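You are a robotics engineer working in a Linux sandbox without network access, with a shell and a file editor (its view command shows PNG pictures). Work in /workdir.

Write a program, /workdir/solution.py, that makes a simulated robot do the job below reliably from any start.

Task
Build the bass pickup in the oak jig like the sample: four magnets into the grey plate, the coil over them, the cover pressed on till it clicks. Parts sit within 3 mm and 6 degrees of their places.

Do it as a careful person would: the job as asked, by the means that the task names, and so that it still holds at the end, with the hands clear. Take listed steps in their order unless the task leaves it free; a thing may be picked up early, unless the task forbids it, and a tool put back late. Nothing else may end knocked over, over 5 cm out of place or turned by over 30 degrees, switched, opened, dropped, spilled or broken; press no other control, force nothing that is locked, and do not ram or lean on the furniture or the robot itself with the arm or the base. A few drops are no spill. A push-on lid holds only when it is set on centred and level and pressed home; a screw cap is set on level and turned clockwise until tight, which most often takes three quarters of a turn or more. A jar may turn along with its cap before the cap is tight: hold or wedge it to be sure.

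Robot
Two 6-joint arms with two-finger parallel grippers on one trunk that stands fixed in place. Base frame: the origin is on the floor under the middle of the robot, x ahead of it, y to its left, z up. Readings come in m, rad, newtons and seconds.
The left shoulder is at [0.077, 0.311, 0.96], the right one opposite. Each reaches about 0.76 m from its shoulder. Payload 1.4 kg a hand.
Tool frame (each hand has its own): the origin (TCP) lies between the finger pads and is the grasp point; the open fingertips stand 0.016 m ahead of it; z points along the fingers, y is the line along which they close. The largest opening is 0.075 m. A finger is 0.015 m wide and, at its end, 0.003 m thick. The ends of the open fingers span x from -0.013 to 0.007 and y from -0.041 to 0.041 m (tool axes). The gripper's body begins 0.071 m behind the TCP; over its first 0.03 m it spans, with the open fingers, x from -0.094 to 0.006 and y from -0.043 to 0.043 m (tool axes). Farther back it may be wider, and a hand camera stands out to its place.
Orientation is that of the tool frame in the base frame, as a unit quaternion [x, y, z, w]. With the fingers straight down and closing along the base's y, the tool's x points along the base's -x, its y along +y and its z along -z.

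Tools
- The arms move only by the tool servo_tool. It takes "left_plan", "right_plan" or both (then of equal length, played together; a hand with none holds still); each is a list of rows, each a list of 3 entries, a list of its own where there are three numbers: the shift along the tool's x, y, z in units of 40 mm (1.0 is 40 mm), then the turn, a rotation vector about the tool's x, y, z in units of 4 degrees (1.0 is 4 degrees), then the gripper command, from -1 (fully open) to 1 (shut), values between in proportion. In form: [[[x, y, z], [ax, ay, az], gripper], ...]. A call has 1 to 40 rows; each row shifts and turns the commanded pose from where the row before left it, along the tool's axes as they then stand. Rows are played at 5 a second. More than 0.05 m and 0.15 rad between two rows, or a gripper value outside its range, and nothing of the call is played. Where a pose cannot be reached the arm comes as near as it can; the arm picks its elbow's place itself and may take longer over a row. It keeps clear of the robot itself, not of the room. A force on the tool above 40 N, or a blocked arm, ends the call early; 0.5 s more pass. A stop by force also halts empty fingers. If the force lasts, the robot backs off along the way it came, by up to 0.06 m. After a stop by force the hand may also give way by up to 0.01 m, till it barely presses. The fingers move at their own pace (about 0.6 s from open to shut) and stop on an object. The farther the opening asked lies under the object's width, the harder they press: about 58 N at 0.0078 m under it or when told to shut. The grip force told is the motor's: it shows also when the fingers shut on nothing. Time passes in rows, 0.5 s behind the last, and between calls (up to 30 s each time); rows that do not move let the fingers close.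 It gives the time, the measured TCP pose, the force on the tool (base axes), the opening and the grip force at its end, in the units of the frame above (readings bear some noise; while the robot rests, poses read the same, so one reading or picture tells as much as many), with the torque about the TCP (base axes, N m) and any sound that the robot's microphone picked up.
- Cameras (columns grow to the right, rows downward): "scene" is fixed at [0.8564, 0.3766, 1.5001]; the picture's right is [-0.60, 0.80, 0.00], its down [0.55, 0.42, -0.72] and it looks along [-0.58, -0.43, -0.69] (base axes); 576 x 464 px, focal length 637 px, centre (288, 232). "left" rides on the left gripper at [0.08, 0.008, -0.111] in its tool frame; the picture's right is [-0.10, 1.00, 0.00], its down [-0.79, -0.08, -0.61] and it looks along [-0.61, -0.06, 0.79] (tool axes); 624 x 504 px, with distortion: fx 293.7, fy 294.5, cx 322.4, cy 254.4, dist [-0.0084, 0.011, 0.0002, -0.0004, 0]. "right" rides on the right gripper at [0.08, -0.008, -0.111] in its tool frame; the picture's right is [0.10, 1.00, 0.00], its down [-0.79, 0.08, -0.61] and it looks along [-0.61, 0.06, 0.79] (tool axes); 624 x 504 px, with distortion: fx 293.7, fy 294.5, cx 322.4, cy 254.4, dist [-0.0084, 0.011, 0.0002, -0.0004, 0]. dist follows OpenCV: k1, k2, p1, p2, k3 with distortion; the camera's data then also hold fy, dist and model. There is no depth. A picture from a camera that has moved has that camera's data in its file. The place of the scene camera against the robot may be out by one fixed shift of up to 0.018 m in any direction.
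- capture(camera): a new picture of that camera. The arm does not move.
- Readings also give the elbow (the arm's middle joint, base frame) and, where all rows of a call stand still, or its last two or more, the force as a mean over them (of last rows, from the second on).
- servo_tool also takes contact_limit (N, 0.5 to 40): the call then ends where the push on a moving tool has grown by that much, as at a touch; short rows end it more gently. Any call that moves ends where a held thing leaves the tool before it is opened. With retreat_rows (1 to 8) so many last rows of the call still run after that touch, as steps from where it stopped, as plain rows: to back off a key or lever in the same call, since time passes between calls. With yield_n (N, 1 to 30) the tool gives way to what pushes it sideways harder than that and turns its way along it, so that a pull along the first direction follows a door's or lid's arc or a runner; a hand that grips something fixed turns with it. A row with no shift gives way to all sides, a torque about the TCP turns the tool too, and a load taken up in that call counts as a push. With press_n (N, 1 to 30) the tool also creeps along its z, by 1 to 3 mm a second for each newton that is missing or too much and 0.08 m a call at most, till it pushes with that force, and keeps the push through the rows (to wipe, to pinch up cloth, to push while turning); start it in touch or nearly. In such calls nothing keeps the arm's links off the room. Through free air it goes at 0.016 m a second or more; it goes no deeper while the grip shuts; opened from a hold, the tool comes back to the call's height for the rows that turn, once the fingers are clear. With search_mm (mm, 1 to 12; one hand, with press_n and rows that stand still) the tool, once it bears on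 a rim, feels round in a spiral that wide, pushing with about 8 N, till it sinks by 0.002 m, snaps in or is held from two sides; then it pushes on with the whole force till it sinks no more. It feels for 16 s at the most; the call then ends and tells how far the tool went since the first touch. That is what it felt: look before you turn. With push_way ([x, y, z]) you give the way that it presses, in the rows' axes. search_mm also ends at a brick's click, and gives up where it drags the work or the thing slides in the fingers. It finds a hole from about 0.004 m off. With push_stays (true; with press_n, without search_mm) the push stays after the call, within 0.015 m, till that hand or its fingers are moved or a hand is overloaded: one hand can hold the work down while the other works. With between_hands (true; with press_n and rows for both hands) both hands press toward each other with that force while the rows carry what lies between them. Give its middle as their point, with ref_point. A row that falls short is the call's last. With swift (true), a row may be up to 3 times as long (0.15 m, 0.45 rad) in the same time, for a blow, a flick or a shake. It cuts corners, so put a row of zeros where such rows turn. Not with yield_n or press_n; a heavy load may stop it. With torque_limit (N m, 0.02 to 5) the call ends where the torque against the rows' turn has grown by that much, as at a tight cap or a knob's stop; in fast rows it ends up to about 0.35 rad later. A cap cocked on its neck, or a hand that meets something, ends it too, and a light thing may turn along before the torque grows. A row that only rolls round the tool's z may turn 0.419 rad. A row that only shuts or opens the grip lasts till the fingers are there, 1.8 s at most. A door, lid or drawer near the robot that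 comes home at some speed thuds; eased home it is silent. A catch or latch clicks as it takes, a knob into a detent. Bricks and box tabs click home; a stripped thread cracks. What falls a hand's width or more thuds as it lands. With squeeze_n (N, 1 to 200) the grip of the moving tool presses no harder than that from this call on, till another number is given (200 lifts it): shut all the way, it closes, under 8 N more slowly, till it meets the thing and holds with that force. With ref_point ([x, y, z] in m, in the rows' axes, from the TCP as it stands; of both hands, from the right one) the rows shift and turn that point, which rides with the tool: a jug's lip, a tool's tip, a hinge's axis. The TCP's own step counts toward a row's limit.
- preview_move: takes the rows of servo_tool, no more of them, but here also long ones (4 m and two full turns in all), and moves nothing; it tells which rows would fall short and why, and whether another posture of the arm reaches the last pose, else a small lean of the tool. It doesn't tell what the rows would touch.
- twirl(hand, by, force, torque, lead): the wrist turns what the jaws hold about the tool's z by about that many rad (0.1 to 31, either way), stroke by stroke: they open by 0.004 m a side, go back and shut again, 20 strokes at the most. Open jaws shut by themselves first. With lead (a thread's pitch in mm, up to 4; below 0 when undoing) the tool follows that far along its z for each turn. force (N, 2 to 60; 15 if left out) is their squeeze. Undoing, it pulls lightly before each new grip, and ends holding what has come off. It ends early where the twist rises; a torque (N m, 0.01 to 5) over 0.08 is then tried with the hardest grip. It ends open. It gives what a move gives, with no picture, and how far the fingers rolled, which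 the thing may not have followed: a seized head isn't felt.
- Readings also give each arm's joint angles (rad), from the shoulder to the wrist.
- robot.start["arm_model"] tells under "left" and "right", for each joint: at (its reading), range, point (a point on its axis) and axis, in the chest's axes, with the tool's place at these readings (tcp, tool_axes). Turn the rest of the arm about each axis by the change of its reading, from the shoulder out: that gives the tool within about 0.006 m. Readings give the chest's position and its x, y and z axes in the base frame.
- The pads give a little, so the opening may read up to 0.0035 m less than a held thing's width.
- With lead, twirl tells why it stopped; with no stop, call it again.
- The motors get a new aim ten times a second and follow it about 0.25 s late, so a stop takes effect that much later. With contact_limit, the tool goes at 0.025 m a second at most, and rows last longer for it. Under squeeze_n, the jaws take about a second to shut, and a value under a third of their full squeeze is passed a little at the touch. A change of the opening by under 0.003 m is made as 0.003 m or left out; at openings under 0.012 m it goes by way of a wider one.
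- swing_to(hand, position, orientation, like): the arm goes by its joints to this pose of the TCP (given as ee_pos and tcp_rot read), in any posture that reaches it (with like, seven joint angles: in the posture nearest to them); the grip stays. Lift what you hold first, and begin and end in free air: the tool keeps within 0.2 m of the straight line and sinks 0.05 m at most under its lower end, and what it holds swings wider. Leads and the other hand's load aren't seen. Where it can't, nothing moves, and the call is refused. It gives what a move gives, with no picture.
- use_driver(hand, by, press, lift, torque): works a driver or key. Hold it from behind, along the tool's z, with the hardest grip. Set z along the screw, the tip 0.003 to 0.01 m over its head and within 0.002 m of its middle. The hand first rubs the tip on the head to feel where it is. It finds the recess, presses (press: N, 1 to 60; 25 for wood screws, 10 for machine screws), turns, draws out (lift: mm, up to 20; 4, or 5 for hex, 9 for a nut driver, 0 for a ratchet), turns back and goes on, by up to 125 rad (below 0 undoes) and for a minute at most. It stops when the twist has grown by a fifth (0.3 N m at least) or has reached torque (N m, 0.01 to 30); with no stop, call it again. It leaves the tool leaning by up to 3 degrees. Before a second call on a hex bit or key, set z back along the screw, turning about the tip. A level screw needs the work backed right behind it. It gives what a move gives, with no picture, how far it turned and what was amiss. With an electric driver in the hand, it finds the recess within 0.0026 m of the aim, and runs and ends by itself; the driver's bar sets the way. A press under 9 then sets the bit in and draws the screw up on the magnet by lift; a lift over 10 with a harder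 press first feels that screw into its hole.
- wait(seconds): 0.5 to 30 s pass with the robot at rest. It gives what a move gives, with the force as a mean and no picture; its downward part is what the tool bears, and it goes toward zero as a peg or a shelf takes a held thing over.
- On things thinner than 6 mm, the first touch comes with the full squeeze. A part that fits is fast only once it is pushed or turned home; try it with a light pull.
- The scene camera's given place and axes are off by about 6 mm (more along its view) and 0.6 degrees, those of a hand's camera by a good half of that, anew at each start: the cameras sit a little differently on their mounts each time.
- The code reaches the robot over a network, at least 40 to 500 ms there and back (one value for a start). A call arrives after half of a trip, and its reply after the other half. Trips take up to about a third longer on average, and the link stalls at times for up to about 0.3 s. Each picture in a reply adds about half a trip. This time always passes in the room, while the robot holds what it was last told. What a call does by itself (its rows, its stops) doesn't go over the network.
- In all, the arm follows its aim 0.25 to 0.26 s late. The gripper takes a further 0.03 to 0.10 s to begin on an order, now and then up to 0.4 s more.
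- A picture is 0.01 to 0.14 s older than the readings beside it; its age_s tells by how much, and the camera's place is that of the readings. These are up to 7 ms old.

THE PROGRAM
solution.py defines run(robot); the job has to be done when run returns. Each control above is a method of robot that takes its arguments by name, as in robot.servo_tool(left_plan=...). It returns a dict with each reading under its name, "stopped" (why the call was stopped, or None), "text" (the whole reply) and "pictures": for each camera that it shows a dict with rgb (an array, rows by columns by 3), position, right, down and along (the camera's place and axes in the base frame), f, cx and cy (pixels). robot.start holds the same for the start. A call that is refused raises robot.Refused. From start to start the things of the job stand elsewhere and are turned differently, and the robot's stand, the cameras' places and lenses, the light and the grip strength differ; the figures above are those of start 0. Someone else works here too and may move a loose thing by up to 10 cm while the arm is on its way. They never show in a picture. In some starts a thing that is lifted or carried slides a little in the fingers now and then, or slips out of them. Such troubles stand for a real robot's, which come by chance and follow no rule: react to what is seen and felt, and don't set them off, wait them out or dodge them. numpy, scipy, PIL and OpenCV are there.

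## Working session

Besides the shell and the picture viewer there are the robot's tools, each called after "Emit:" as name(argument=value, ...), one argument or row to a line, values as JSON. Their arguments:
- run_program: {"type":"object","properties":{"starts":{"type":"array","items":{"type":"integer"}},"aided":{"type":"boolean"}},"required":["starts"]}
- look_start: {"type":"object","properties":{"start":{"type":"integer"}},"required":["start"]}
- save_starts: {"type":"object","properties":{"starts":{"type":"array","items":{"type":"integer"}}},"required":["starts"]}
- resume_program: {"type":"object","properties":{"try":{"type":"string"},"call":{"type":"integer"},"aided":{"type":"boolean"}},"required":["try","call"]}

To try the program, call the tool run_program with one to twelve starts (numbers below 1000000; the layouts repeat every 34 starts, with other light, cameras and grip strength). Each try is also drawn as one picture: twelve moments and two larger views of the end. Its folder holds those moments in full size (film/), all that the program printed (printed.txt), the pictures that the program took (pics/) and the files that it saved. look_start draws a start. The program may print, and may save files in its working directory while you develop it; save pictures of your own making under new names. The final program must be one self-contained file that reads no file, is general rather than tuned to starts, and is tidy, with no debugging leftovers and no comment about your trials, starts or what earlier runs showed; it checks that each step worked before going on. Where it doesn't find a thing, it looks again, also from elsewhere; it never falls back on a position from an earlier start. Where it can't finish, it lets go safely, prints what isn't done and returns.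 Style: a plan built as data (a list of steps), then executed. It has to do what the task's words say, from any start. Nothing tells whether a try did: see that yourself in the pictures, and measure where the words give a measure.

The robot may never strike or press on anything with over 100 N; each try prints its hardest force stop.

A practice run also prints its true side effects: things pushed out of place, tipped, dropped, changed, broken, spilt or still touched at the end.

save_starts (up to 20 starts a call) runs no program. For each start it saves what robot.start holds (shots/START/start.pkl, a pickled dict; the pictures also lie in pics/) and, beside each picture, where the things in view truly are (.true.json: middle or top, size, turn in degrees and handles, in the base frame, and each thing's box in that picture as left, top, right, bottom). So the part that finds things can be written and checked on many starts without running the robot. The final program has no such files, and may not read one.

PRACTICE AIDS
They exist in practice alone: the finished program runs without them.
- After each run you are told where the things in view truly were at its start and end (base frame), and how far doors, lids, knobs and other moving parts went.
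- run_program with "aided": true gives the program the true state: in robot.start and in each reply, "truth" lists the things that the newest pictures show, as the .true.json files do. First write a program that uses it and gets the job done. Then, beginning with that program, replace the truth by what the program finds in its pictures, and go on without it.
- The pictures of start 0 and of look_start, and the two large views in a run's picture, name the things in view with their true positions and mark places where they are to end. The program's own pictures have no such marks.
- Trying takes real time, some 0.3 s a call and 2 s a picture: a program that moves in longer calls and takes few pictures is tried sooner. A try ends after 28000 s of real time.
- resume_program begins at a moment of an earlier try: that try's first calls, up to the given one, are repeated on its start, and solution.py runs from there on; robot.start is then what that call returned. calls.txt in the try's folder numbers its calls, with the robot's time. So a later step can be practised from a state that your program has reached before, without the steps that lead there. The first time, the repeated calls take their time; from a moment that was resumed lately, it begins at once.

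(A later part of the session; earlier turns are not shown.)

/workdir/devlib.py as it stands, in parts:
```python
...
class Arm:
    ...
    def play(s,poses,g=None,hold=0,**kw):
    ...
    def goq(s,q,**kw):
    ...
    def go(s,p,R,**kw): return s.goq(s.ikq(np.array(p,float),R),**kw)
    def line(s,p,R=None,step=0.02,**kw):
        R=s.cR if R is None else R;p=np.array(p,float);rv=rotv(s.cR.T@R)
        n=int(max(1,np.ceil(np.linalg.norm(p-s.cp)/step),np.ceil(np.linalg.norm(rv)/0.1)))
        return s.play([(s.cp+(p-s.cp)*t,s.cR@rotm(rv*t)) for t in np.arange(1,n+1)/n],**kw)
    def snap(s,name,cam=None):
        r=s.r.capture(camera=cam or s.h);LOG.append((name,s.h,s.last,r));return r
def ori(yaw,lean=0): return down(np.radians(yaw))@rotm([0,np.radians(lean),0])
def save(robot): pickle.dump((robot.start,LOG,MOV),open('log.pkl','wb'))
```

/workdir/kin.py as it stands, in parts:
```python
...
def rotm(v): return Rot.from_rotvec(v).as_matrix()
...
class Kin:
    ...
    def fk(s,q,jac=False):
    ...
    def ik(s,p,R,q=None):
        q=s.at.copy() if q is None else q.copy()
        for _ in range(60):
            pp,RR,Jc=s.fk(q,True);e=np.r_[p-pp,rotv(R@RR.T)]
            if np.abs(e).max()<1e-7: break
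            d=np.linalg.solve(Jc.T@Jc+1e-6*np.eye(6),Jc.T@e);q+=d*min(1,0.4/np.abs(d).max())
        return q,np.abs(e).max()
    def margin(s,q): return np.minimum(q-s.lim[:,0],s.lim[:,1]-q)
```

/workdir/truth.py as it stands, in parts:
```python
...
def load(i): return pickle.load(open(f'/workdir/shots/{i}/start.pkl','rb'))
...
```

```bash
cd /workdir; python3 - <<'E'
import pickle,numpy as np
np.set_printoptions(linewidth=200,suppress=True)
st,L,M=pickle.load(open('runs/004_start4/log.pkl','rb'))
J=[0,1,3,4,5,6]
q0=M[-1][1]
off=np.array([-.037,.0,0,0,0,-.04])
for i,(h,cq,cp,cR,r) in enumerate(M[-96:]):
    q=np.array(r['right_joint angles'])[J]
    if i%16==0: print()
    print('%5.1f'%r['time'],' '.join('%4d'%v for v in np.round((cq-q0)*1000)),' | ',' '.join('%4d'%v for v in np.round((q-q0-off)*1000)),r['right_force'],r['right_ft_torque'])
E
```

```text
 46.9   10    0    0    0    0    0  |    10   31  -19   -1  -11   -4 [8.7, 4.1, 0.9] [0.05, 0.03, 0.01]
 47.9   20    0    0    0    0    0  |    14   29  -14   -1  -11   -1 [16.0, 8.0, 2.3] [0.02, 0.14, -0.05]
 48.9   30    0    0    0    0    0  |    24   26  -17   13  -12    1 [-10.8, -6.1, -3.7] [0.15, -0.09, -0.08]
 49.8   40    0    0    0    0    0  |    35   24   -7    4  -12    1 [9.4, 3.9, 0.3] [0.03, 0.12, -0.03]
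 50.7   30    0    0    0    0    0  |    30   24   -3    6  -12    1 [-7.3, -4.2, -2.4] [0.08, -0.04, 0.06]
 51.6   20    0    0    0    0    0  |    28   22   -7    4  -11    1 [5.7, 4.5, 0.2] [0.09, 0.03, -0.02]
 52.5   10    0    0    0    0    0  |    14   22  -37   18  -11    1 [-3.7, -2.1, -1.3] [0.09, -0.05, 0.01]
 53.5    0    0    0    0    0    0  |     7   24  -33   18   -9    1 [-7.3, -3.3, -1.7] [0.08, -0.01, -0.04]
 54.4  -10    0    0    0    0    0  |    -5   22  -42   18   -5    3 [-7.4, -4.7, -2.1] [0.09, -0.05, 0.03]
 55.3  -20    0    0    0    0    0  |   -14   24  -51   20   -7    1 [-4.2, -1.6, -0.2] [0.01, -0.01, 0.01]
 56.2  -30    0    0    0    0    0  |   -23   24  -44   17   -7    1 [4.2, 2.3, 1.2] [0.04, 0.03, 0.06]
 57.1  -40    0    0    0    0    0  |   -33   24  -42   18   -5    1 [-2.0, -0.2, -0.9] [0.06, 0.03, 0.02]
 58.1  -30    0    0    0    0    0  |   -28   24  -44   17   -5    1 [11.3, 5.8, 3.3] [-0.01, 0.15, -0.06]
 59.0  -20    0    0    0    0    0  |   -26   26  -30   13   -7    1 [2.4, 0.3, 0.5] [0.0, 0.02, -0.01]
 60.0  -10    0    0    0    0    0  |   -16   24  -33   15   -7    1 [0.8, -1.3, -0.9] [0.05, 0.0, -0.01]
 60.9    0    0    0    0    0    0  |    -7   26  -30   11   -7    1 [6.1, 2.9, 1.2] [0.02, 0.07, -0.02]

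 61.8    0   10    0    0    0    0  |    -7   28  -37   18   -7    1 [-7.4, -4.6, -1.4] [0.05, -0.05, 0.01]
 62.6    0   20    0    0    0    0  |    -5   31  -28   15   -5    1 [-12.3, -7.3, -2.7] [0.07, -0.04, 0.01]
 63.5    0   30    0    0    0    0  |    -5   43  -33   13   -7    1 [7.8, 3.6, 1.6] [-0.02, 0.12, -0.1]
 64.4    0   40    0    0    0    0  |    -5   56  -44   22   -7    1 [-10.8, -6.3, -2.1] [0.07, -0.02, 0.0]
 65.3    0   30    0    0    0    0  |    -4   57  -31   15   -4    1 [10.6, 5.6, 1.7] [0.05, 0.05, -0.01]
 66.2    0   20    0    0    0    0  |    -5   56  -24   13   -5    1 [-8.1, -4.4, -3.4] [0.07, -0.06, -0.01]
 67.1    0   10    0    0    0    0  |    -4   45  -26    8   -5   -1 [6.2, 3.1, -0.8] [0.0, 0.03, -0.01]
 68.0    0    0    0    0    0    0  |    -4   42  -24   10   -4    1 [2.8, 1.1, -2.1] [0.06, 0.04, 0.02]
 68.8    0  -10    0    0    0    0  |    -4   33  -45   18   -5    1 [-3.2, -1.6, -2.0] [0.01, -0.05, 0.03]
 69.7    0  -20    0    0    0    0  |    -4   24  -38   15   -5    1 [10.4, 5.1, 1.3] [0.02, 0.06, 0.01]
 70.6    0  -30    0    0    0    0  |    -4   14  -33   11   -5   -1 [4.8, 2.7, -0.2] [0.0, 0.02, 0.04]
 71.5    0  -40    0    0    0    0  |    -4   -4  -33   11   -5   -1 [14.5, 7.8, 2.5] [-0.04, 0.03, 0.03]
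 72.4    0  -30    0    0    0    0  |    -4   -6  -28   11   -4    1 [-4.4, -3.0, -1.9] [0.06, -0.02, 0.02]
 73.6    0  -20    0    0    0    0  |    -4   -6  -30   10   -4   -1 [7.0, 2.7, 1.5] [-0.01, 0.06, -0.03]
 74.6    0  -10    0    0    0    0  |    -4   -4  -30   10   -5    1 [5.5, 2.9, 1.7] [-0.01, 0.09, 0.02]
 75.5    0    0    0    0    0    0  |    -4    5  -24   13   -5   -1 [-10.8, -5.9, -2.7] [0.05, 0.0, -0.02]

 76.4    0    0   10    0    0    0  |    -2    8  -23   11   -4    1 [-5.0, -2.6, -0.9] [0.01, 0.02, 0.05]
 77.3    0    0   20    0    0    0  |    -4   12  -23   15   -5   -1 [7.0, 2.8, 2.5] [-0.01, 0.05, -0.02]
 78.2    0    0   30    0    0    0  |    -4   15    2   11   -5   -1 [6.9, 3.1, 1.5] [0.0, 0.01, 0.02]
 79.1    0    0   40    0    0    0  |    -2   17   19   10   -4    1 [-1.6, -1.5, -0.2] [0.05, 0.02, 0.0]
 80.0    0    0   30    0    0    0  |    -4   21  -10   13   -5    1 [12.5, 6.7, 1.7] [-0.08, 0.09, 0.02]
 80.8    0    0   20    0    0    0  |    -4   19  -10   15   -4   -1 [-6.6, -3.6, -2.5] [0.09, -0.06, 0.01]
 81.7    0    0   10    0    0    0  |    -4   19  -23   17   -4   -1 [-4.2, -3.0, -1.3] [0.04, -0.04, 0.03]
 82.6    0    0    0    0    0    0  |    -4   19  -33   18   -4   -1 [-10.9, -7.5, -2.9] [0.06, -0.08, -0.03]
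 83.5    0    0  -10    0    0    0  |    -2   19  -47   15   -4    1 [10.0, 5.5, 2.2] [-0.02, 0.11, 0.01]
 84.4    0    0  -20    0    0    0  |    -4   19  -51   15   -4    1 [-5.6, -3.6, -1.2] [0.06, 0.01, 0.01]
 85.5    0    0  -30    0    0    0  |    -5   21  -65   13   -5   -1 [11.6, 6.4, 3.0] [-0.11, 0.12, -0.05]
 86.5    0    0  -40    0    0    0  |    -2   19  -71   11   -4    1 [2.2, 0.1, 0.3] [0.02, 0.1, 0.07]
 87.4    0    0  -30    0    0    0  |    -4   21  -66   11   -4    1 [-0.9, -0.2, 0.6] [0.02, -0.04, 0.01]
 88.3    0    0  -20    0    0    0  |    -5   24  -37    4   -4   -1 [3.8, 2.1, 1.4] [-0.04, 0.07, -0.02]
 89.2    0    0  -10    0    0    0  |    -4   24  -30    3   -4    1 [6.6, 3.2, 2.2] [0.0, 0.03, -0.02]
 90.1    0    0    0    0    0    0  |    -4   24  -28    8   -5   -1 [6.5, 2.9, 1.6] [-0.01, 0.04, 0.01]

 91.0    0    0    0   20    0    0  |    -2   22  -35   25   -4    1 [4.6, 2.4, 0.8] [0.06, 0.02, 0.04]
 91.8    0    0    0   40    0    0  |    -4   22  -35   29   -4   -1 [4.9, 2.6, 0.9] [0.07, -0.1, 0.01]
 92.8    0    0    0   60    0    0  |    -5   24  -28   31   -4   -1 [-6.4, -3.4, -1.7] [0.18, -0.27, -0.04]
 93.7    0    0    0   80    0    0  |    -4   24   -9   32   -4   -1 [11.3, 5.5, 0.4] [0.14, -0.14, 0.01]
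 94.6    0    0    0   60    0    0  |    -2   22  -24   31   -4   -1 [-10.4, -6.1, -4.6] [0.23, -0.32, 0.01]
 95.7    0    0    0   40    0    0  |    -2   24  -30   27   -5   -1 [11.4, 5.6, 1.4] [-0.04, -0.01, 0.01]
 96.7    0    0    0   20    0    0  |    -2   22  -40   25   -2    1 [3.4, 0.4, -0.1] [0.11, -0.01, 0.04]
 97.8    0    0    0    0    0    0  |    -2   26  -31   13   -2    1 [-3.6, -2.7, -0.7] [0.02, 0.02, 0.03]
 98.7    0    0    0  -20    0    0  |    -2   24  -40    1   -4    1 [10.1, 5.9, 1.7] [-0.06, 0.12, 0.0]
 99.6    0    0    0  -40    0    0  |    -2   24  -35  -18   -2    1 [6.5, 3.3, 1.4] [-0.01, 0.08, 0.02]
100.5    0    0    0  -60    0    0  |    -2   26  -35  -41   -2    1 [-2.6, -1.6, -0.7] [0.0, 0.11, 0.01]
101.4    0    0    0  -80    0    0  |    -4   26  -33  -60   -4    1 [-7.4, -4.1, -2.2] [0.03, -0.07, 0.01]
102.3    0    0    0  -60    0    0  |    -2   22  -16  -57   -5    1 [-7.1, -3.5, -2.0] [0.02, -0.07, -0.01]
103.4    0    0    0  -40    0    0  |    -2   22  -14  -41   -4    1 [-8.2, -5.0, -2.6] [0.1, -0.11, 0.03]
104.2    0    0    0  -20    0    0  |    -2   21  -12  -25   -4    1 [7.6, 3.8, 1.1] [0.03, 0.02, 0.02]
105.2    0    0    0    0    0    0  |    -2   21  -12  -10   -4    1 [9.2, 4.6, 0.6] [0.03, 0.01, 0.0]

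106.0    0    0    0    0   20    0  |    -4   19  -23    6    9    1 [-13.5, -7.4, -4.1] [0.09, -0.09, -0.02]
107.0    0    0    0    0   40    0  |     0   21  -21    8   28    1 [-8.5, -5.0, -1.8] [0.11, -0.01, 0.03]
107.9    0    0    0    0   60    0  |    -5   21  -21    6   47   -1 [-4.6, -2.7, -1.0] [0.1, -0.04, 0.02]
108.8    0    0    0    0   80    0  |    -2   21  -17    4   68   -1 [-5.5, -3.0, -2.4] [0.13, 0.01, 0.02]
109.8    0    0    0    0   60    0  |    -2   19  -23    6   64    1 [-12.9, -6.4, -3.1] [0.01, -0.08, 0.0]
110.7    0    0    0    0   40    0  |    -5   21  -12    4   49   -1 [-10.3, -6.1, -3.7] [-0.08, -0.18, -0.01]
111.6    0    0    0    0   20    0  |    -2   19  -23    4   33    1 [4.2, 2.3, 0.7] [-0.09, 0.03, 0.02]
112.5    0    0    0    0    0    0  |    -2   21  -23    3   12    1 [5.2, 3.6, 0.8] [-0.07, -0.01, 0.02]
113.4    0    0    0    0  -20    0  |     0   21  -17    4  -11    1 [0.3, 0.1, 0.2] [-0.04, -0.06, 0.02]
114.3    0    0    0    0  -40    0  |    -2   17  -30   10  -32    1 [-5.9, -2.7, -1.7] [-0.03, -0.06, 0.0]
115.1    0    0    0    0  -60    0  |    -2   19  -33   10  -47    1 [4.3, 2.6, 0.8] [-0.07, -0.06, -0.01]
116.0    0    0    0    0  -80    0  |     0   17  -33   17  -67    1 [-5.2, -3.1, -2.0] [-0.01, -0.1, 0.05]
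116.9    0    0    0    0  -60    0  |    -2   19  -35   17  -65    1 [-8.9, -4.5, -3.2] [0.06, -0.01, 0.03]
117.8    0    0    0    0  -40    0  |     0   19  -31   13  -53    1 [5.8, 3.1, 2.0] [0.06, 0.08, 0.03]
118.7    0    0    0    0  -20    0  |    -2   21  -45   18  -32    1 [6.4, 4.0, 1.9] [0.03, 0.07, -0.02]
119.7    0    0    0    0    0    0  |     0   24  -54   20  -11    1 [10.9, 6.0, 3.1] [0.06, 0.17, 0.04]

120.5    0    0    0    0    0   20  |    -2   24  -51   22  -11   12 [2.8, 2.1, 1.5] [0.02, 0.06, 0.06]
121.4    0    0    0    0    0   40  |    -2   24  -49   22  -11   33 [3.6, 1.4, 1.0] [0.03, 0.05, 0.04]
122.3    0    0    0    0    0   60  |    -5   26  -37   18  -11   54 [-0.5, -0.2, -0.6] [0.03, 0.02, -0.02]
123.3    0    0    0    0    0   80  |    -4   24  -42   15   -9   74 [13.1, 6.3, 3.8] [-0.03, 0.13, 0.02]
124.3    0    0    0    0    0   60  |    -2   26  -19   10   -9   66 [-7.1, -3.4, -2.7] [0.01, -0.06, -0.06]
125.2    0    0    0    0    0   40  |     0   24  -21    8   -5   52 [-4.0, -1.6, -2.3] [0.06, -0.01, -0.07]
126.1    0    0    0    0    0   20  |    -2   22  -38   15   -7   29 [0.6, -0.3, -0.2] [0.02, -0.01, -0.04]
127.0    0    0    0    0    0    0  |    -2   22  -42   18   -5   12 [-4.7, -2.1, -0.7] [0.03, -0.02, -0.06]
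127.9    0    0    0    0    0  -20  |     0   24  -44   18   -5  -11 [-7.6, -3.9, -1.2] [0.05, 0.08, -0.07]
128.8    0    0    0    0    0  -40  |    -2   24  -37   17   -5  -32 [6.9, 3.3, 2.1] [0.03, 0.08, -0.08]
129.7    0    0    0    0    0  -60  |    -4   26  -35   17   -5  -51 [-3.0, -1.3, -0.6] [-0.02, 0.07, -0.09]
130.5    0    0    0    0    0  -80  |    -2   24  -40   17   -5  -69 [8.2, 4.5, 2.5] [-0.03, 0.05, -0.04]
131.6    0    0    0    0    0  -60  |    -2   24  -38   18   -7  -63 [-4.3, -3.1, -1.0] [0.01, -0.03, 0.04]
132.5    0    0    0    0    0  -40  |    -2   24  -31   11   -5  -48 [6.8, 3.0, 1.6] [0.02, 0.04, 0.04]
133.4    0    0    0    0    0  -20  |    -2   24  -30   13   -5  -29 [0.5, -0.4, -0.3] [-0.02, 0.02, 0.05]
134.3    0    0    0    0    0    0  |    -2   26  -26   11   -5   -8 [5.9, 4.0, 0.8] [0.01, 0.05, 0.03]
```

```bash
cd /workdir; cat > exp3.py <<'E'
def run(robot):
    b=Arm(robot,'left');b.go([.25,.45,1.0],ori(0))
    a=Arm(robot,'right')
    P=np.array([.40,-.08,0]);X,Y,Z=np.eye(3)
    a.go(P+.92*Z,ori(-80,15))
    a.go(P+.87*Z,ori(-80,15))
    print('zero')
    for i in range(4): a.line(a.cp)
    print('tiny')
    for i in range(10): a.line(a.cp+X*1e-5*(-1)**i)
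    print('tiny .2')
    for i in range(10): a.line(a.cp+X*2e-4*(-1)**i)
    for nm,ax in zip('xyz',(X,Y,Z)):
        print('steps',nm)
        for i in range(16): a.line(a.cp+ax*5e-4)
        for i in range(16): a.line(a.cp-ax*5e-4)
    p0=a.cp.copy()
    for step in(.02,.004,.001):
        print('approach',step)
        for i in range(5):
            a.line(p0+.02*Z);a.line(p0,step=step)
    print('dither')
    for i in range(6):
        a.line(p0+np.random.randn(3)*.01)
        q0=a.k.ik(p0,a.cR,a.cq)[0];R0=a.cR.copy()
        amp=np.array([.012,.03,.03,.02,.02,.015])
        a.play([a.k.fk(q0+amp*(1-k/16)*(-1)**(k//2)) for k in range(17)])
    save(robot)
E
cat kin.py devlib.py exp3.py > solution.py
```

```text
(no output)
```

Emit:
run_program(
  starts=[4],
)

```text
start 4: the program crashed; ended at 172 s after 155 calls; force stops 0; side effects: none; picture: runs/006_start4/film.png
truly, at the start (base frame, m): copper coil middle [0.458, 0.086, 0.806], turned 154.0 degrees; rod magnet middle [0.313, 0.065, 0.81], turned -119.0 degrees; rod magnet middle [0.373, -0.177, 0.81], turned 71.0 degrees; rod magnet middle [0.496, -0.029, 0.81], turned -16.0 degrees; rod magnet middle [0.363, -0.123, 0.81], turned 26.0 degrees; black pickup cover middle [0.342, -0.019, 0.808], turned 86.0 degrees; mounted sample pickup middle [0.43, -0.2, 0.814], turned -90.0 degrees; grey bobbin plate middle [0.435, -0.05, 0.817], turned -90.0 degrees; ink pad lid middle [0.535, -0.115, 0.814], turned to -0.0 degrees (shut 0.0, open 115.0); black ink pad middle [0.537, -0.115, 0.806], turned -90.0 degrees; rubber stamp middle [0.55, -0.01, 0.839], turned -90.0 degrees; mahogany offcut middle [0.63, -0.24, 0.822], turned -90.0 degrees; maple finish sample middle [0.62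, 0.17, 0.806], turned -86.0 degrees
truly, at the end (base frame, m): copper coil middle [0.458, 0.086, 0.806], turned 154.0 degrees; rod magnet middle [0.313, 0.065, 0.81], turned -119.0 degrees; rod magnet middle [0.373, -0.177, 0.81], turned 71.0 degrees; rod magnet middle [0.496, -0.029, 0.81], turned -16.0 degrees; rod magnet middle [0.363, -0.123, 0.81], turned 26.0 degrees; black pickup cover middle [0.342, -0.019, 0.808], turned 86.0 degrees; grey bobbin plate middle [0.435, -0.05, 0.817], turned -90.0 degrees; mounted sample pickup middle [0.43, -0.2, 0.814], turned -90.0 degrees; ink pad lid middle [0.535, -0.115, 0.814], turned to -0.0 degrees (shut 0.0, open 115.0); black ink pad middle [0.537, -0.115, 0.806], turned -90.0 degrees; rubber stamp middle [0.55, -0.01, 0.839], turned -90.0 degrees; mahogany offcut middle [0.63, -0.24, 0.822], turned -90.0 degrees; sanding block middle [0.71, -0.11, 0.815], turned 0.0 degrees; open wax tin middle [0.71, 0.0, 0.81], turned -105.0 degrees; maple finish sample middle [0.62, 0.17, 0.806], turned -86.0 degrees; white index card middle [0.58, 0.31, 0.8], turned -90.0 degrees
truly, parts that move: ink pad lid turns from 0 (shut) to 115 (open) degrees: -0 at the start, -0 to -0 on the way, -0 at the end
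7] op 0.075 0.0 
t 135.9 cmd [ 0.4  -0.08  0.89] err [-2.3 -0.6 -7.6] dq [ 1 14  9 -3  4  1] F [-1.5, -0.4, -3.5] op 0.075 0.1 
t 137.7 cmd [ 0.4  -0.08  0.87] err [1.4 0.2 6.4] dq [  1 -11 -10  13   4   1] F [0.5, 0.4, 2.1] op 0.075 0.1 
t 138.8 cmd [ 0.4  -0.08  0.89] err [-3.8 -1.4 -9.9] dq [ 1 14 18 -9  4  1] F [-0.7, 0.5, -3.1] op 0.075 0.0 
t 140.8 cmd [ 0.4  -0.08  0.87] err [ 0.2 -0.5  4.8] dq [  1 -11  -5  11   4   1] F [0.7, 1.0, 2.2] op 0.075 0.1 
approach 0.001
t 141.8 cmd [ 0.4  -0.08  0.89] err [-3.7 -1.5 -8.8] dq [ 1 12 13 -3  4  1] F [0.5, 0.6, -3.5] op 0.075 0.0 
t 146.7 cmd [ 0.4  -0.08  0.87] err [2.  0.5 7.7] dq [  1 -11 -16  18   4   1] F [-0.3, 0.2, 2.5] op 0.075 0.1 
t 147.8 cmd [ 0.4  -0.08  0.89] err [-3.4 -1.9 -8. ] dq [-1 12 11 -2  4  1] F [-0.6, 0.7, -2.6] op 0.075 0.1 
t 152.7 cmd [ 0.4  -0.08  0.87] err [0.7 1.6 7.4] dq [  4 -11 -14  18   4   3] F [0.6, -0.3, 2.7] op 0.075 0.1 
t 153.8 cmd [ 0.4  -0.08  0.89] err [-3.5 -0.6 -7.1] dq [ 2 12  7  0  4  1] F [-0.2, 1.4, -3.2] op 0.075 0.0 
t 158.7 cmd [ 0.4  -0.08  0.87] err [0.8 0.6 7.9] dq [  2 -11 -16  21   4   1] F [-0.1, 0.0, -0.1] op 0.075 0.1 
t 159.8 cmd [ 0.4  -0.08  0.89] err [-2.7  0.3 -6. ] dq [ 4 12  2  4  4  1] F [0.5, -0.2, -4.3] op 0.075 0.1 
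t 164.6 cmd [ 0.4  -0.08  0.87] err [0.5 1.8 8.7] dq [  4 -13 -17  25   4   3] F [-0.5, -0.2, 1.6] op 0.075 0.0 
t 165.7 cmd [ 0.4  -0.08  0.89] err [-3.  -0.3 -5.5] dq [ 2 11  4  5  4  1] F [1.3, -0.6, -3.7] op 0.075 0.1 
t 170.6 cmd [ 0.4  -0.08  0.87] err [-0.1  1.9  8.9] dq [  4 -13 -19  27   4   3] F [0.2, -0.3, 1.3] op 0.075 0.0 
dither
t 171.5 cmd [ 0.4159 -0.0822  0.8772] err [-2.2  5.   7. ] dq [ 15 -20  -1   9   5  13] F [-6.5, -1.9, -0.4] op 0.075 0.1 
Traceback (most recent call last):
  File "solution.py", line 102, in run
    a.play([a.k.fk(q0+amp*(1-k/16)*(-1)**(k//2)) for k in range(17)])
    ~~~~~~^^^^^^^^^^^^^^^^^^^^^^^^^^^^^^^^^^^^^^^^^^^^^^^^^^^^^^^^^^^
  File "solution.py", line 52, in play
    r=s.r.servo_tool(**{s.h+'_plan':rows[i:i+40]},**kw)
Refused: row 3 steps farther than a row can; nothing moved
```

```bash
cd /workdir; cut -c1-110 runs/006_start4/printed.txt | sed 's/op 0.07.*//; s/cmd \[//' | head -142 | awk 'NR<=62 || (NR>62 && NR%2==0) || NR>125'
```

```text
t 3.2 0.25 0.45 1.  ] err [ 0.9 -1.2 -0.1] dq [ 11  13 -10  11  10  15] F [3.5, 0.8, 1.9] 
t 6.1  0.4  -0.08  0.92] err [-1.9  0.7  5.8] dq [  6 -18   0   8   9  -4] F [2.0, 2.4, 2.2] 
t 7.2  0.4  -0.08  0.87] err [-0.1  0.8  5.4] dq [  4 -15  -2   4   7  -4] F [0.6, 1.2, 2.0] 
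zero
t 8.1  0.4  -0.08  0.87] err [-0.2  0.8  5.5] dq [  4 -15  -2   4   7  -4] F [-0.8, -0.1, 2.0] 
t 9.1  0.4  -0.08  0.87] err [-0.2  0.7  5.4] dq [  4 -15  -2   4   7  -4] F [0.1, 0.3, 2.2] 
t 9.9  0.4  -0.08  0.87] err [-0.2  0.7  5.3] dq [  4 -15  -2   4   7  -4] F [0.8, 0.1, 2.2] 
t 11.0  0.4  -0.08  0.87] err [-0.3  0.6  5.2] dq [  4 -15  -2   4   7  -4] F [-0.3, 1.4, 3.2] 
tiny
t 11.9  0.4  -0.08  0.87] err [-0.3  0.6  5.2] dq [  4 -15  -2   4   7  -4] F [0.2, 0.3, 2.3] 
t 12.8  0.4  -0.08  0.87] err [-0.3  0.5  5.1] dq [  2 -15   0   4   7  -4] F [0.3, 0.4, 1.6] 
t 13.7  0.4  -0.08  0.87] err [-0.3  0.5  5. ] dq [  2 -15   0   4   7  -4] F [-0.5, -0.2, 2.2] 
t 14.6  0.4  -0.08  0.87] err [-0.3  0.4  5. ] dq [  2 -15   0   4   7  -4] F [-0.4, 0.9, 2.0] 
t 15.4  0.4  -0.08  0.87] err [-0.4  0.4  4.9] dq [  2 -15   0   4   7  -4] F [-0.1, -0.2, 2.1] 
t 16.4  0.4  -0.08  0.87] err [-0.2  0.3  4.8] dq [  2 -15   0   4   5  -4] F [-0.3, 0.9, 2.6] 
t 17.2  0.4  -0.08  0.87] err [-0.2  0.3  4.8] dq [  2 -15   0   4   5  -4] F [0.1, 0.8, 1.9] 
t 18.1  0.4  -0.08  0.87] err [-0.3  0.2  4.7] dq [  2 -15   0   4   5  -4] F [0.3, 1.4, 1.3] 
t 19.0  0.4  -0.08  0.87] err [-0.3  0.2  4.7] dq [  2 -15   0   4   5  -4] F [-0.9, 0.8, 2.1] 
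t 19.9  0.4  -0.08  0.87] err [-0.3  0.2  4.6] dq [  2 -15   0   4   5  -4] F [0.1, 0.7, 1.3] 
tiny .2
t 20.8  0.4002 -0.08    0.87  ] err [-0.6 -0.2  4.2] dq [  3 -14   1   4   5  -3] F [-0.4, -0.9, -0.2] op
t 21.7  0.4  -0.08  0.87] err [-0.4 -0.2  4.1] dq [  2 -13   0   4   5  -4] F [-1.8, -0.3, 2.6] 
t 22.6  0.4002 -0.08    0.87  ] err [-0.6 -0.3  4.1] dq [  3 -14   1   4   5  -3] F [-1.2, -0.5, 1.6] op 
t 23.5  0.4  -0.08  0.87] err [-0.4 -0.3  4.1] dq [  2 -13   0   4   5  -4] F [-1.4, 1.1, 0.9] 
t 24.3  0.4002 -0.08    0.87  ] err [-0.6 -0.4  4. ] dq [  3 -14   1   4   5  -3] F [-1.5, 0.4, 1.2] op 0
t 25.2  0.4  -0.08  0.87] err [-0.4 -0.4  4. ] dq [  2 -13   0   4   5  -4] F [-0.8, 0.1, 1.8] 
t 26.2  0.4002 -0.08    0.87  ] err [-0.6 -0.4  3.9] dq [  3 -14   1   4   5  -3] F [-0.3, -1.0, 1.2] op 
t 27.1  0.4  -0.08  0.87] err [-0.4 -0.5  3.9] dq [  2 -13   2   4   5  -4] F [-1.3, -0.4, 1.8] 
t 28.0  0.4002 -0.08    0.87  ] err [-0.6 -0.5  3.9] dq [  3 -14   3   4   5  -3] F [-1.9, 0.0, 1.8] op 0
t 29.0  0.4  -0.08  0.87] err [-0.4 -0.5  3.8] dq [  1 -11   2   4   5  -4] F [-0.8, 0.5, 1.7] 
steps x
t 29.9  0.4005 -0.08    0.87  ] err [-1.  -0.4  3.8] dq [  3 -13   5   3   5  -3] F [-2.9, -0.5, 1.6] op 
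t 30.8  0.401 -0.08   0.87 ] err [-1.6 -0.3  3.1] dq [  2 -15   5   2   5  -3] F [-3.6, -0.8, 0.4] op 0.0
t 31.6  0.4015 -0.08    0.87  ] err [-2.1 -0.3  3.2] dq [  3 -16   8   1   5  -2] F [-2.8, -1.2, 0.3] op 
t 32.5  0.402 -0.08   0.87 ] err [-2.6 -0.6  1.9] dq [  3 -15  11   0   5  -2] F [-4.2, -0.6, 0.4] op 0.0
t 33.5  0.4025 -0.08    0.87  ] err [-2.7 -0.8  1.1] dq [  4 -13  13  -1   5  -1] F [-5.0, -0.8, 0.6] op 
t 34.4  0.403 -0.08   0.87 ] err [-2.3 -0.4  1.7] dq [  4 -12  11  -2   5  -1] F [-5.4, -1.9, 0.1] op 0.0
t 35.3  0.4035 -0.08    0.87  ] err [-2.7 -0.4  1.7] dq [  5 -14  13  -3   5   0] F [-5.3, -0.9, 0.3] op 
t 36.2  0.404 -0.08   0.87 ] err [-2.3 -0.2  1. ] dq [  3 -13  12  -4   5   0] F [-4.4, -0.8, -0.1] op 0.
t 37.1  0.4045 -0.08    0.87  ] err [-2.7 -0.2  1. ] dq [  4 -14  14  -5   5   1] F [-5.9, -1.5, 0.2] op 
t 38.0  0.405 -0.08   0.87 ] err [-3.1 -0.3  1.1] dq [  4 -16  17  -6   5   1] F [-5.4, -0.4, -0.4] op 0.
t 38.9  0.4055 -0.08    0.87  ] err [-1.7  0.2  1.7] dq [  4 -14  15  -7   5   0] F [-4.8, 0.0, -0.8] op 
t 39.8  0.406 -0.08   0.87 ] err [-1.7 -0.2  1.2] dq [  3 -14  15  -8   5   0] F [-4.6, -1.2, 0.1] op 0.0
t 40.6  0.4065 -0.08    0.87  ] err [-1.   0.2  1.8] dq [  3 -14  13  -9   5   1] F [-5.5, -1.0, 0.2] op 
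t 41.5  0.407 -0.08   0.87 ] err [-1.4  0.2  1.8] dq [  4 -16  15 -10   5   1] F [-5.5, -1.4, -0.6] op 0.
t 42.4  0.4075 -0.08    0.87  ] err [-1.9  0.1  1.4] dq [  4 -15  18 -11   6   2] F [-4.9, -1.1, 0.0] op 
t 43.3  0.408 -0.08   0.87 ] err [-1.  -0.1  1.8] dq [  3 -15  14 -10   6   2] F [-5.0, -1.1, 0.3] op 0.0
t 44.2  0.4075 -0.08    0.87  ] err [-0.6  0.1  1.3] dq [  2 -12  11  -9   6   2] F [-0.1, 1.3, -0.6] op 
t 45.1  0.407 -0.08   0.87 ] err [-0.2 -0.1  1.1] dq [  2 -11   8  -8   5   1] F [-4.1, -0.9, 0.5] op 0.0
t 46.1  0.4065 -0.08    0.87  ] err [0.3 0.  1.2] dq [ 1 -9  6 -7  5  1] F [-1.7, -0.5, 0.7] 
t 47.0  0.406 -0.08   0.87 ] err [ 0.8 -0.1  1.2] dq [ 1 -7  3 -6  5  0] F [-2.0, -0.4, 0.6] 
t 47.9  0.4055 -0.08    0.87  ] err [ 1.3 -0.1  1.2] dq [ 0 -6  1 -5  5  0] F [-2.3, 0.0, 0.7] 
t 48.9  0.405 -0.08   0.87 ] err [1.8 0.1 1.3] dq [ 0 -4 -2 -4  5 -1] F [-0.2, -0.7, -0.1] 
t 49.7  0.4045 -0.08    0.87  ] err [2.2 0.1 1.2] dq [ 0 -2 -5 -3  5 -1] F [0.0, 0.2, 1.0] 
t 50.6  0.404 -0.08   0.87 ] err [2.5 0.3 1.2] dq [ 1 -1 -7 -2  5  0] F [2.1, 0.9, 0.2] 
t 51.5  0.4035 -0.08    0.87  ] err [ 2.6 -0.1  0.4] dq [-1  1 -6 -1  5 -2] F [2.7, 0.2, 1.5] 
t 52.4  0.403 -0.08   0.87 ] err [2.6 0.1 0.2] dq [ 0  3 -8  0  5 -1] F [2.6, 1.0, 1.3] 
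t 53.3  0.4025 -0.08    0.87  ] err [ 2.1  0.  -0.2] dq [ 0  4 -8  1  5 -1] F [2.6, 1.2, 0.4] 
t 54.2  0.402 -0.08   0.87 ] err [ 1.3 -0.4 -1.1] dq [-1  6 -6  2  5 -2] F [3.0, 0.9, -0.2] 
t 55.1  0.4015 -0.08    0.87  ] err [ 1.8 -0.4 -1.1] dq [-1  8 -9  3  5 -2] F [3.8, -0.1, -0.4] 
t 55.9  0.401 -0.08   0.87 ] err [ 0.5 -0.7 -2.3] dq [ 0  8 -7  4  5 -3] F [6.0, 1.9, -0.2] 
t 56.8  0.4005 -0.08    0.87  ] err [ 1.  -0.9 -2.4] dq [-2 10 -9  5  5 -3] F [4.0, 1.3, -1.2] 
steps y
t 59.5  0.4   -0.079  0.87 ] err [ 0.  -2.5 -3.4] dq [-3 11 -3  6  5 -6] F [4.9, 1.6, -1.0] 
t 61.2  0.4   -0.078  0.87 ] err [-0.5 -2.5 -3.4] dq [-4  9 -1  6  4 -8] F [2.2, 0.1, -0.3] 
t 63.0  0.4   -0.077  0.87 ] err [-0.6 -3.1 -3.4] dq [-6  8  0  7  4 -8] F [2.6, -0.1, -1.0] 
t 64.8  0.4   -0.076  0.87 ] err [-0.3 -3.9 -3.8] dq [-7  7  2  5  4 -9] F [2.8, 0.4, 0.4] 
t 66.5  0.4   -0.075  0.87 ] err [-0.8 -3.6 -3.5] dq [-6  6  4  5  4 -8] F [2.7, 0.5, 0.1] 
t 68.3  0.4   -0.074  0.87 ] err [-1.2 -4.  -3.4] dq [-6  5  5  5  3 -9] F [1.1, -0.9, -0.5] 
t 70.1  0.4   -0.073  0.87 ] err [-1.3 -4.8 -3.4] dq [-9  4  5  5  3 -9] F [-1.0, -1.0, -0.5] 
t 71.8  0.4   -0.072  0.87 ] err [-1.9 -4.3 -3. ] dq [-8  3  7  5  3 -9] F [-0.5, -0.9, -0.1] 
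t 73.7  0.4   -0.073  0.87 ] err [-2.  -3.1 -2.7] dq [-4  4  5  5  3 -6] F [-0.4, -1.9, -3.3] 
t 75.5  0.4   -0.074  0.87 ] err [-1.9 -2.2 -2.7] dq [-3  5  3  5  3 -4] F [0.1, -0.8, -0.7] 
t 77.3  0.4   -0.075  0.87 ] err [-1.8 -1.3 -2.6] dq [-1  6  2  5  4 -1] F [1.2, 0.1, -0.8] 
t 79.0  0.4   -0.076  0.87 ] err [-1.5 -0.7 -2.6] dq [2 7 0 5 4 1] F [1.5, 1.1, -1.0] 
t 80.8  0.4   -0.077  0.87 ] err [-1.1 -0.4 -2.9] dq [ 1  8 -2  5  4  2] F [2.4, 0.6, -0.3] 
t 82.6  0.4   -0.078  0.87 ] err [-0.9  0.2 -2.8] dq [ 3  7 -3  4  4  4] F [4.3, 1.8, -0.3] 
t 84.4  0.4   -0.079  0.87 ] err [-1.   0.8 -3.2] dq [ 4  9 -3  4  4  7] F [4.2, 2.5, -0.2] 
t 86.1  0.4  -0.08  0.87] err [-1.   1.6 -3.3] dq [ 6 10 -5  4  4  8] F [3.0, 1.9, 0.5] 
t 87.0  0.4    -0.08    0.8705] err [-1.   1.6 -3.8] dq [ 6 10 -4  3  4  8] F [3.8, 1.3, -0.8] 
t 88.8  0.4    -0.08    0.8715] err [-1.   1.4 -4.7] dq [ 6 12 -2 -1  4  8] F [3.6, 1.5, 0.0] 
t 90.6  0.4    -0.08    0.8725] err [-1.   1.3 -5.6] dq [ 6 13  0 -4  4  8] F [2.9, 2.0, -0.5] 
t 92.4  0.4    -0.08    0.8735] err [-1.4  1.  -6. ] dq [ 4 15  2 -6  4  8] F [1.9, 1.3, -1.8] 
t 94.2  0.4    -0.08    0.8745] err [-1.1  0.6 -6.7] dq [ 4 14  4 -6  4  4] F [-2.1, 0.9, -1.9] 
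t 96.0  0.4    -0.08    0.8755] err [-1.9  0.3 -7.6] dq [ 4 16  7 -8  4  4] F [0.0, 0.6, -2.8] 
t 97.9  0.4    -0.08    0.8765] err [-2.4  0.  -8.2] dq [ 4 15  9 -9  4  4] F [0.8, 0.9, -2.4] 
t 99.7  0.4    -0.08    0.8775] err [-2.5 -0.2 -8.7] dq [ 2 16  9 -8  4  4] F [1.3, 1.1, -2.2] 
t 101.5  0.4    -0.08    0.8775] err [-2.2  0.  -7.6] dq [ 4 16  6 -3  4  4] F [1.1, 0.2, -1.6] 
t 103.3  0.4    -0.08    0.8765] err [-2.1  0.  -6.5] dq [ 4 14  4 -2  4  4] F [1.4, 0.2, -1.3] 
t 105.1  0.4    -0.08    0.8755] err [-2.   0.3 -5.3] dq [ 4 13  2  2  4  4] F [1.2, 1.6, -1.8] 
t 106.9  0.4    -0.08    0.8745] err [-1.8  0.  -4.2] dq [ 2 11 -1  6  4  4] F [2.2, 1.3, -0.5] 
t 108.7  0.4    -0.08    0.8735] err [-1.8  0.1 -3.3] dq [ 2 10 -3  9  4  4] F [1.3, 1.2, -0.1] 
t 110.5  0.4    -0.08    0.8725] err [-1.7  0.2 -2.3] dq [ 2  8 -5 12  4  4] F [2.1, 1.9, 0.3] 
t 112.2  0.4    -0.08    0.8715] err [-1.4  0.2 -2. ] dq [ 4  7 -4  9  4  4] F [2.3, 1.6, 0.7] 
t 113.1  0.4   -0.08   0.871] err [-1.3 -0.1 -1.5] dq [ 2  6 -5 11  4  4] F [4.1, 0.8, 0.3] 
t 114.0  0.4    -0.08    0.8705] err [-0.9 -0.1 -1.3] dq [ 2  5 -6 10  4  4] F [2.1, 0.7, 0.3] 
t 114.9  0.4  -0.08  0.87] err [-1.   0.  -0.7] dq [ 2  5 -7 11  4  4] F [2.5, 1.5, 0.7] 
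approach 0.02
t 116.0  0.4  -0.08  0.89] err [-2.3 -0.2 -8.5] dq [ 2 16  9 -7  4  4] F [0.3, 0.4, -3.4] 
t 117.1  0.4  -0.08  0.87] err [1.4 0.8 5.4] dq [  2  -8 -12  13   4   4] F [-2.6, -0.5, 2.5] 
t 118.2  0.4  -0.08  0.89] err [-2.2  0.  -8.2] dq [ 2 16  7 -5  4  4] F [-1.1, -0.1, -3.3] 
t 119.3  0.4  -0.08  0.87] err [1.3 1.3 5.5] dq [  2  -9 -10  11   4   4] F [1.3, 0.9, 1.0] 
t 120.3  0.4  -0.08  0.89] err [-2.7  0.5 -8.7] dq [ 4 16  9 -7  4  4] F [0.0, -0.1, -2.3] 
t 121.4  0.4  -0.08  0.87] err [0.6 0.8 4.7] dq [ 2 -9 -7  9  4  4] F [0.9, 0.5, 1.3] 
t 122.6  0.4  -0.08  0.89] err [-3.2 -0.8 -8.8] dq [ 2 16 11 -3  4  4] F [0.1, 0.3, -2.8] 
t 123.7  0.4  -0.08  0.87] err [0.7 0.9 4.6] dq [ 2 -9 -7  9  4  4] F [0.0, 0.5, 1.2] 
t 124.8  0.4  -0.08  0.89] err [ -4.   -1.3 -10.2] dq [ 2 14 18 -9  4  4] F [-0.5, -0.2, -4.2] 
t 125.8  0.4  -0.08  0.87] err [1.  0.7 5.1] dq [ 2 -9 -7  9  4  4] F [0.5, 1.4, 2.0] 
approach 0.004
t 126.9  0.4  -0.08  0.89] err [-2.6 -1.3 -8.8] dq [ 1 14 11 -7  4  1] F [-2.2, 0.0, -2.1] 
```

```bash
cd /workdir; cat > exp4.py <<'E'
def run(robot):
    rng=np.random.default_rng(1)
    T=robot.start['truth'];P=np.array([t for t in T if 'plate' in t['name']][0]['centre']);P[2]=.821
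    A={h:Arm(robot,h) for h in('left','right')}
    park={'left':[.25,.47,1.0],'right':[.25,-.47,1.0]}
    for h in A: A[h].go(park[h],ori(0))
    for h,a in A.items():
        a.line(a.cp,g=-1)
        Q=[]
        while len(Q)<28:
            R=ori(rng.uniform(-120,120),rng.uniform(-30,35))@rotm([rng.uniform(-.3,.3),0,0])
            dist=rng.uniform(.19,.32)
            look=R@np.array([-.61,0,.79]);look=rotm(rng.normal(size=3)*.2)@look
            look=rotm(R[:,1]*.2)@look
            cam=P-look*dist;p=cam-R@np.array([.08,0,-.111])
            if p[2]<.89 or p[2]>1.0: continue
            k=a.k;q0=k.at.copy();d=p[:2]-k.pt[0,:2];q0[0]=np.arctan2(d[1],d[0])*k.ax[0,2];q0[1:]=[1.0,1.5,.8,1.57,0]
            q,e=k.ik(p,R,q0)
            if e>1e-4 or k.margin(q).min()<.08 or q[2]<.6: continue
            if min((p+R@np.array(c))[2] for c in[(-.094,.09,-.071),(-.094,-.09,-.071),(.1,0,-.11)])<.9: continue
            Q.append(q)
        Q.sort(key=lambda q:q[5])
        for i,q in enumerate(Q):
            a.goq(q);a.line(a.cp);a.snap('v%d'%i)
            if i%4==0:
                d=rng.choice([-1,1],6)*.05
                a.goq(q+d);a.goq(q);a.line(a.cp);a.snap('v%db'%i)
        a.go(park[h],ori(0))
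    save(robot)
E
cat kin.py devlib.py exp4.py > solution.py
```

```text
(no output)
```

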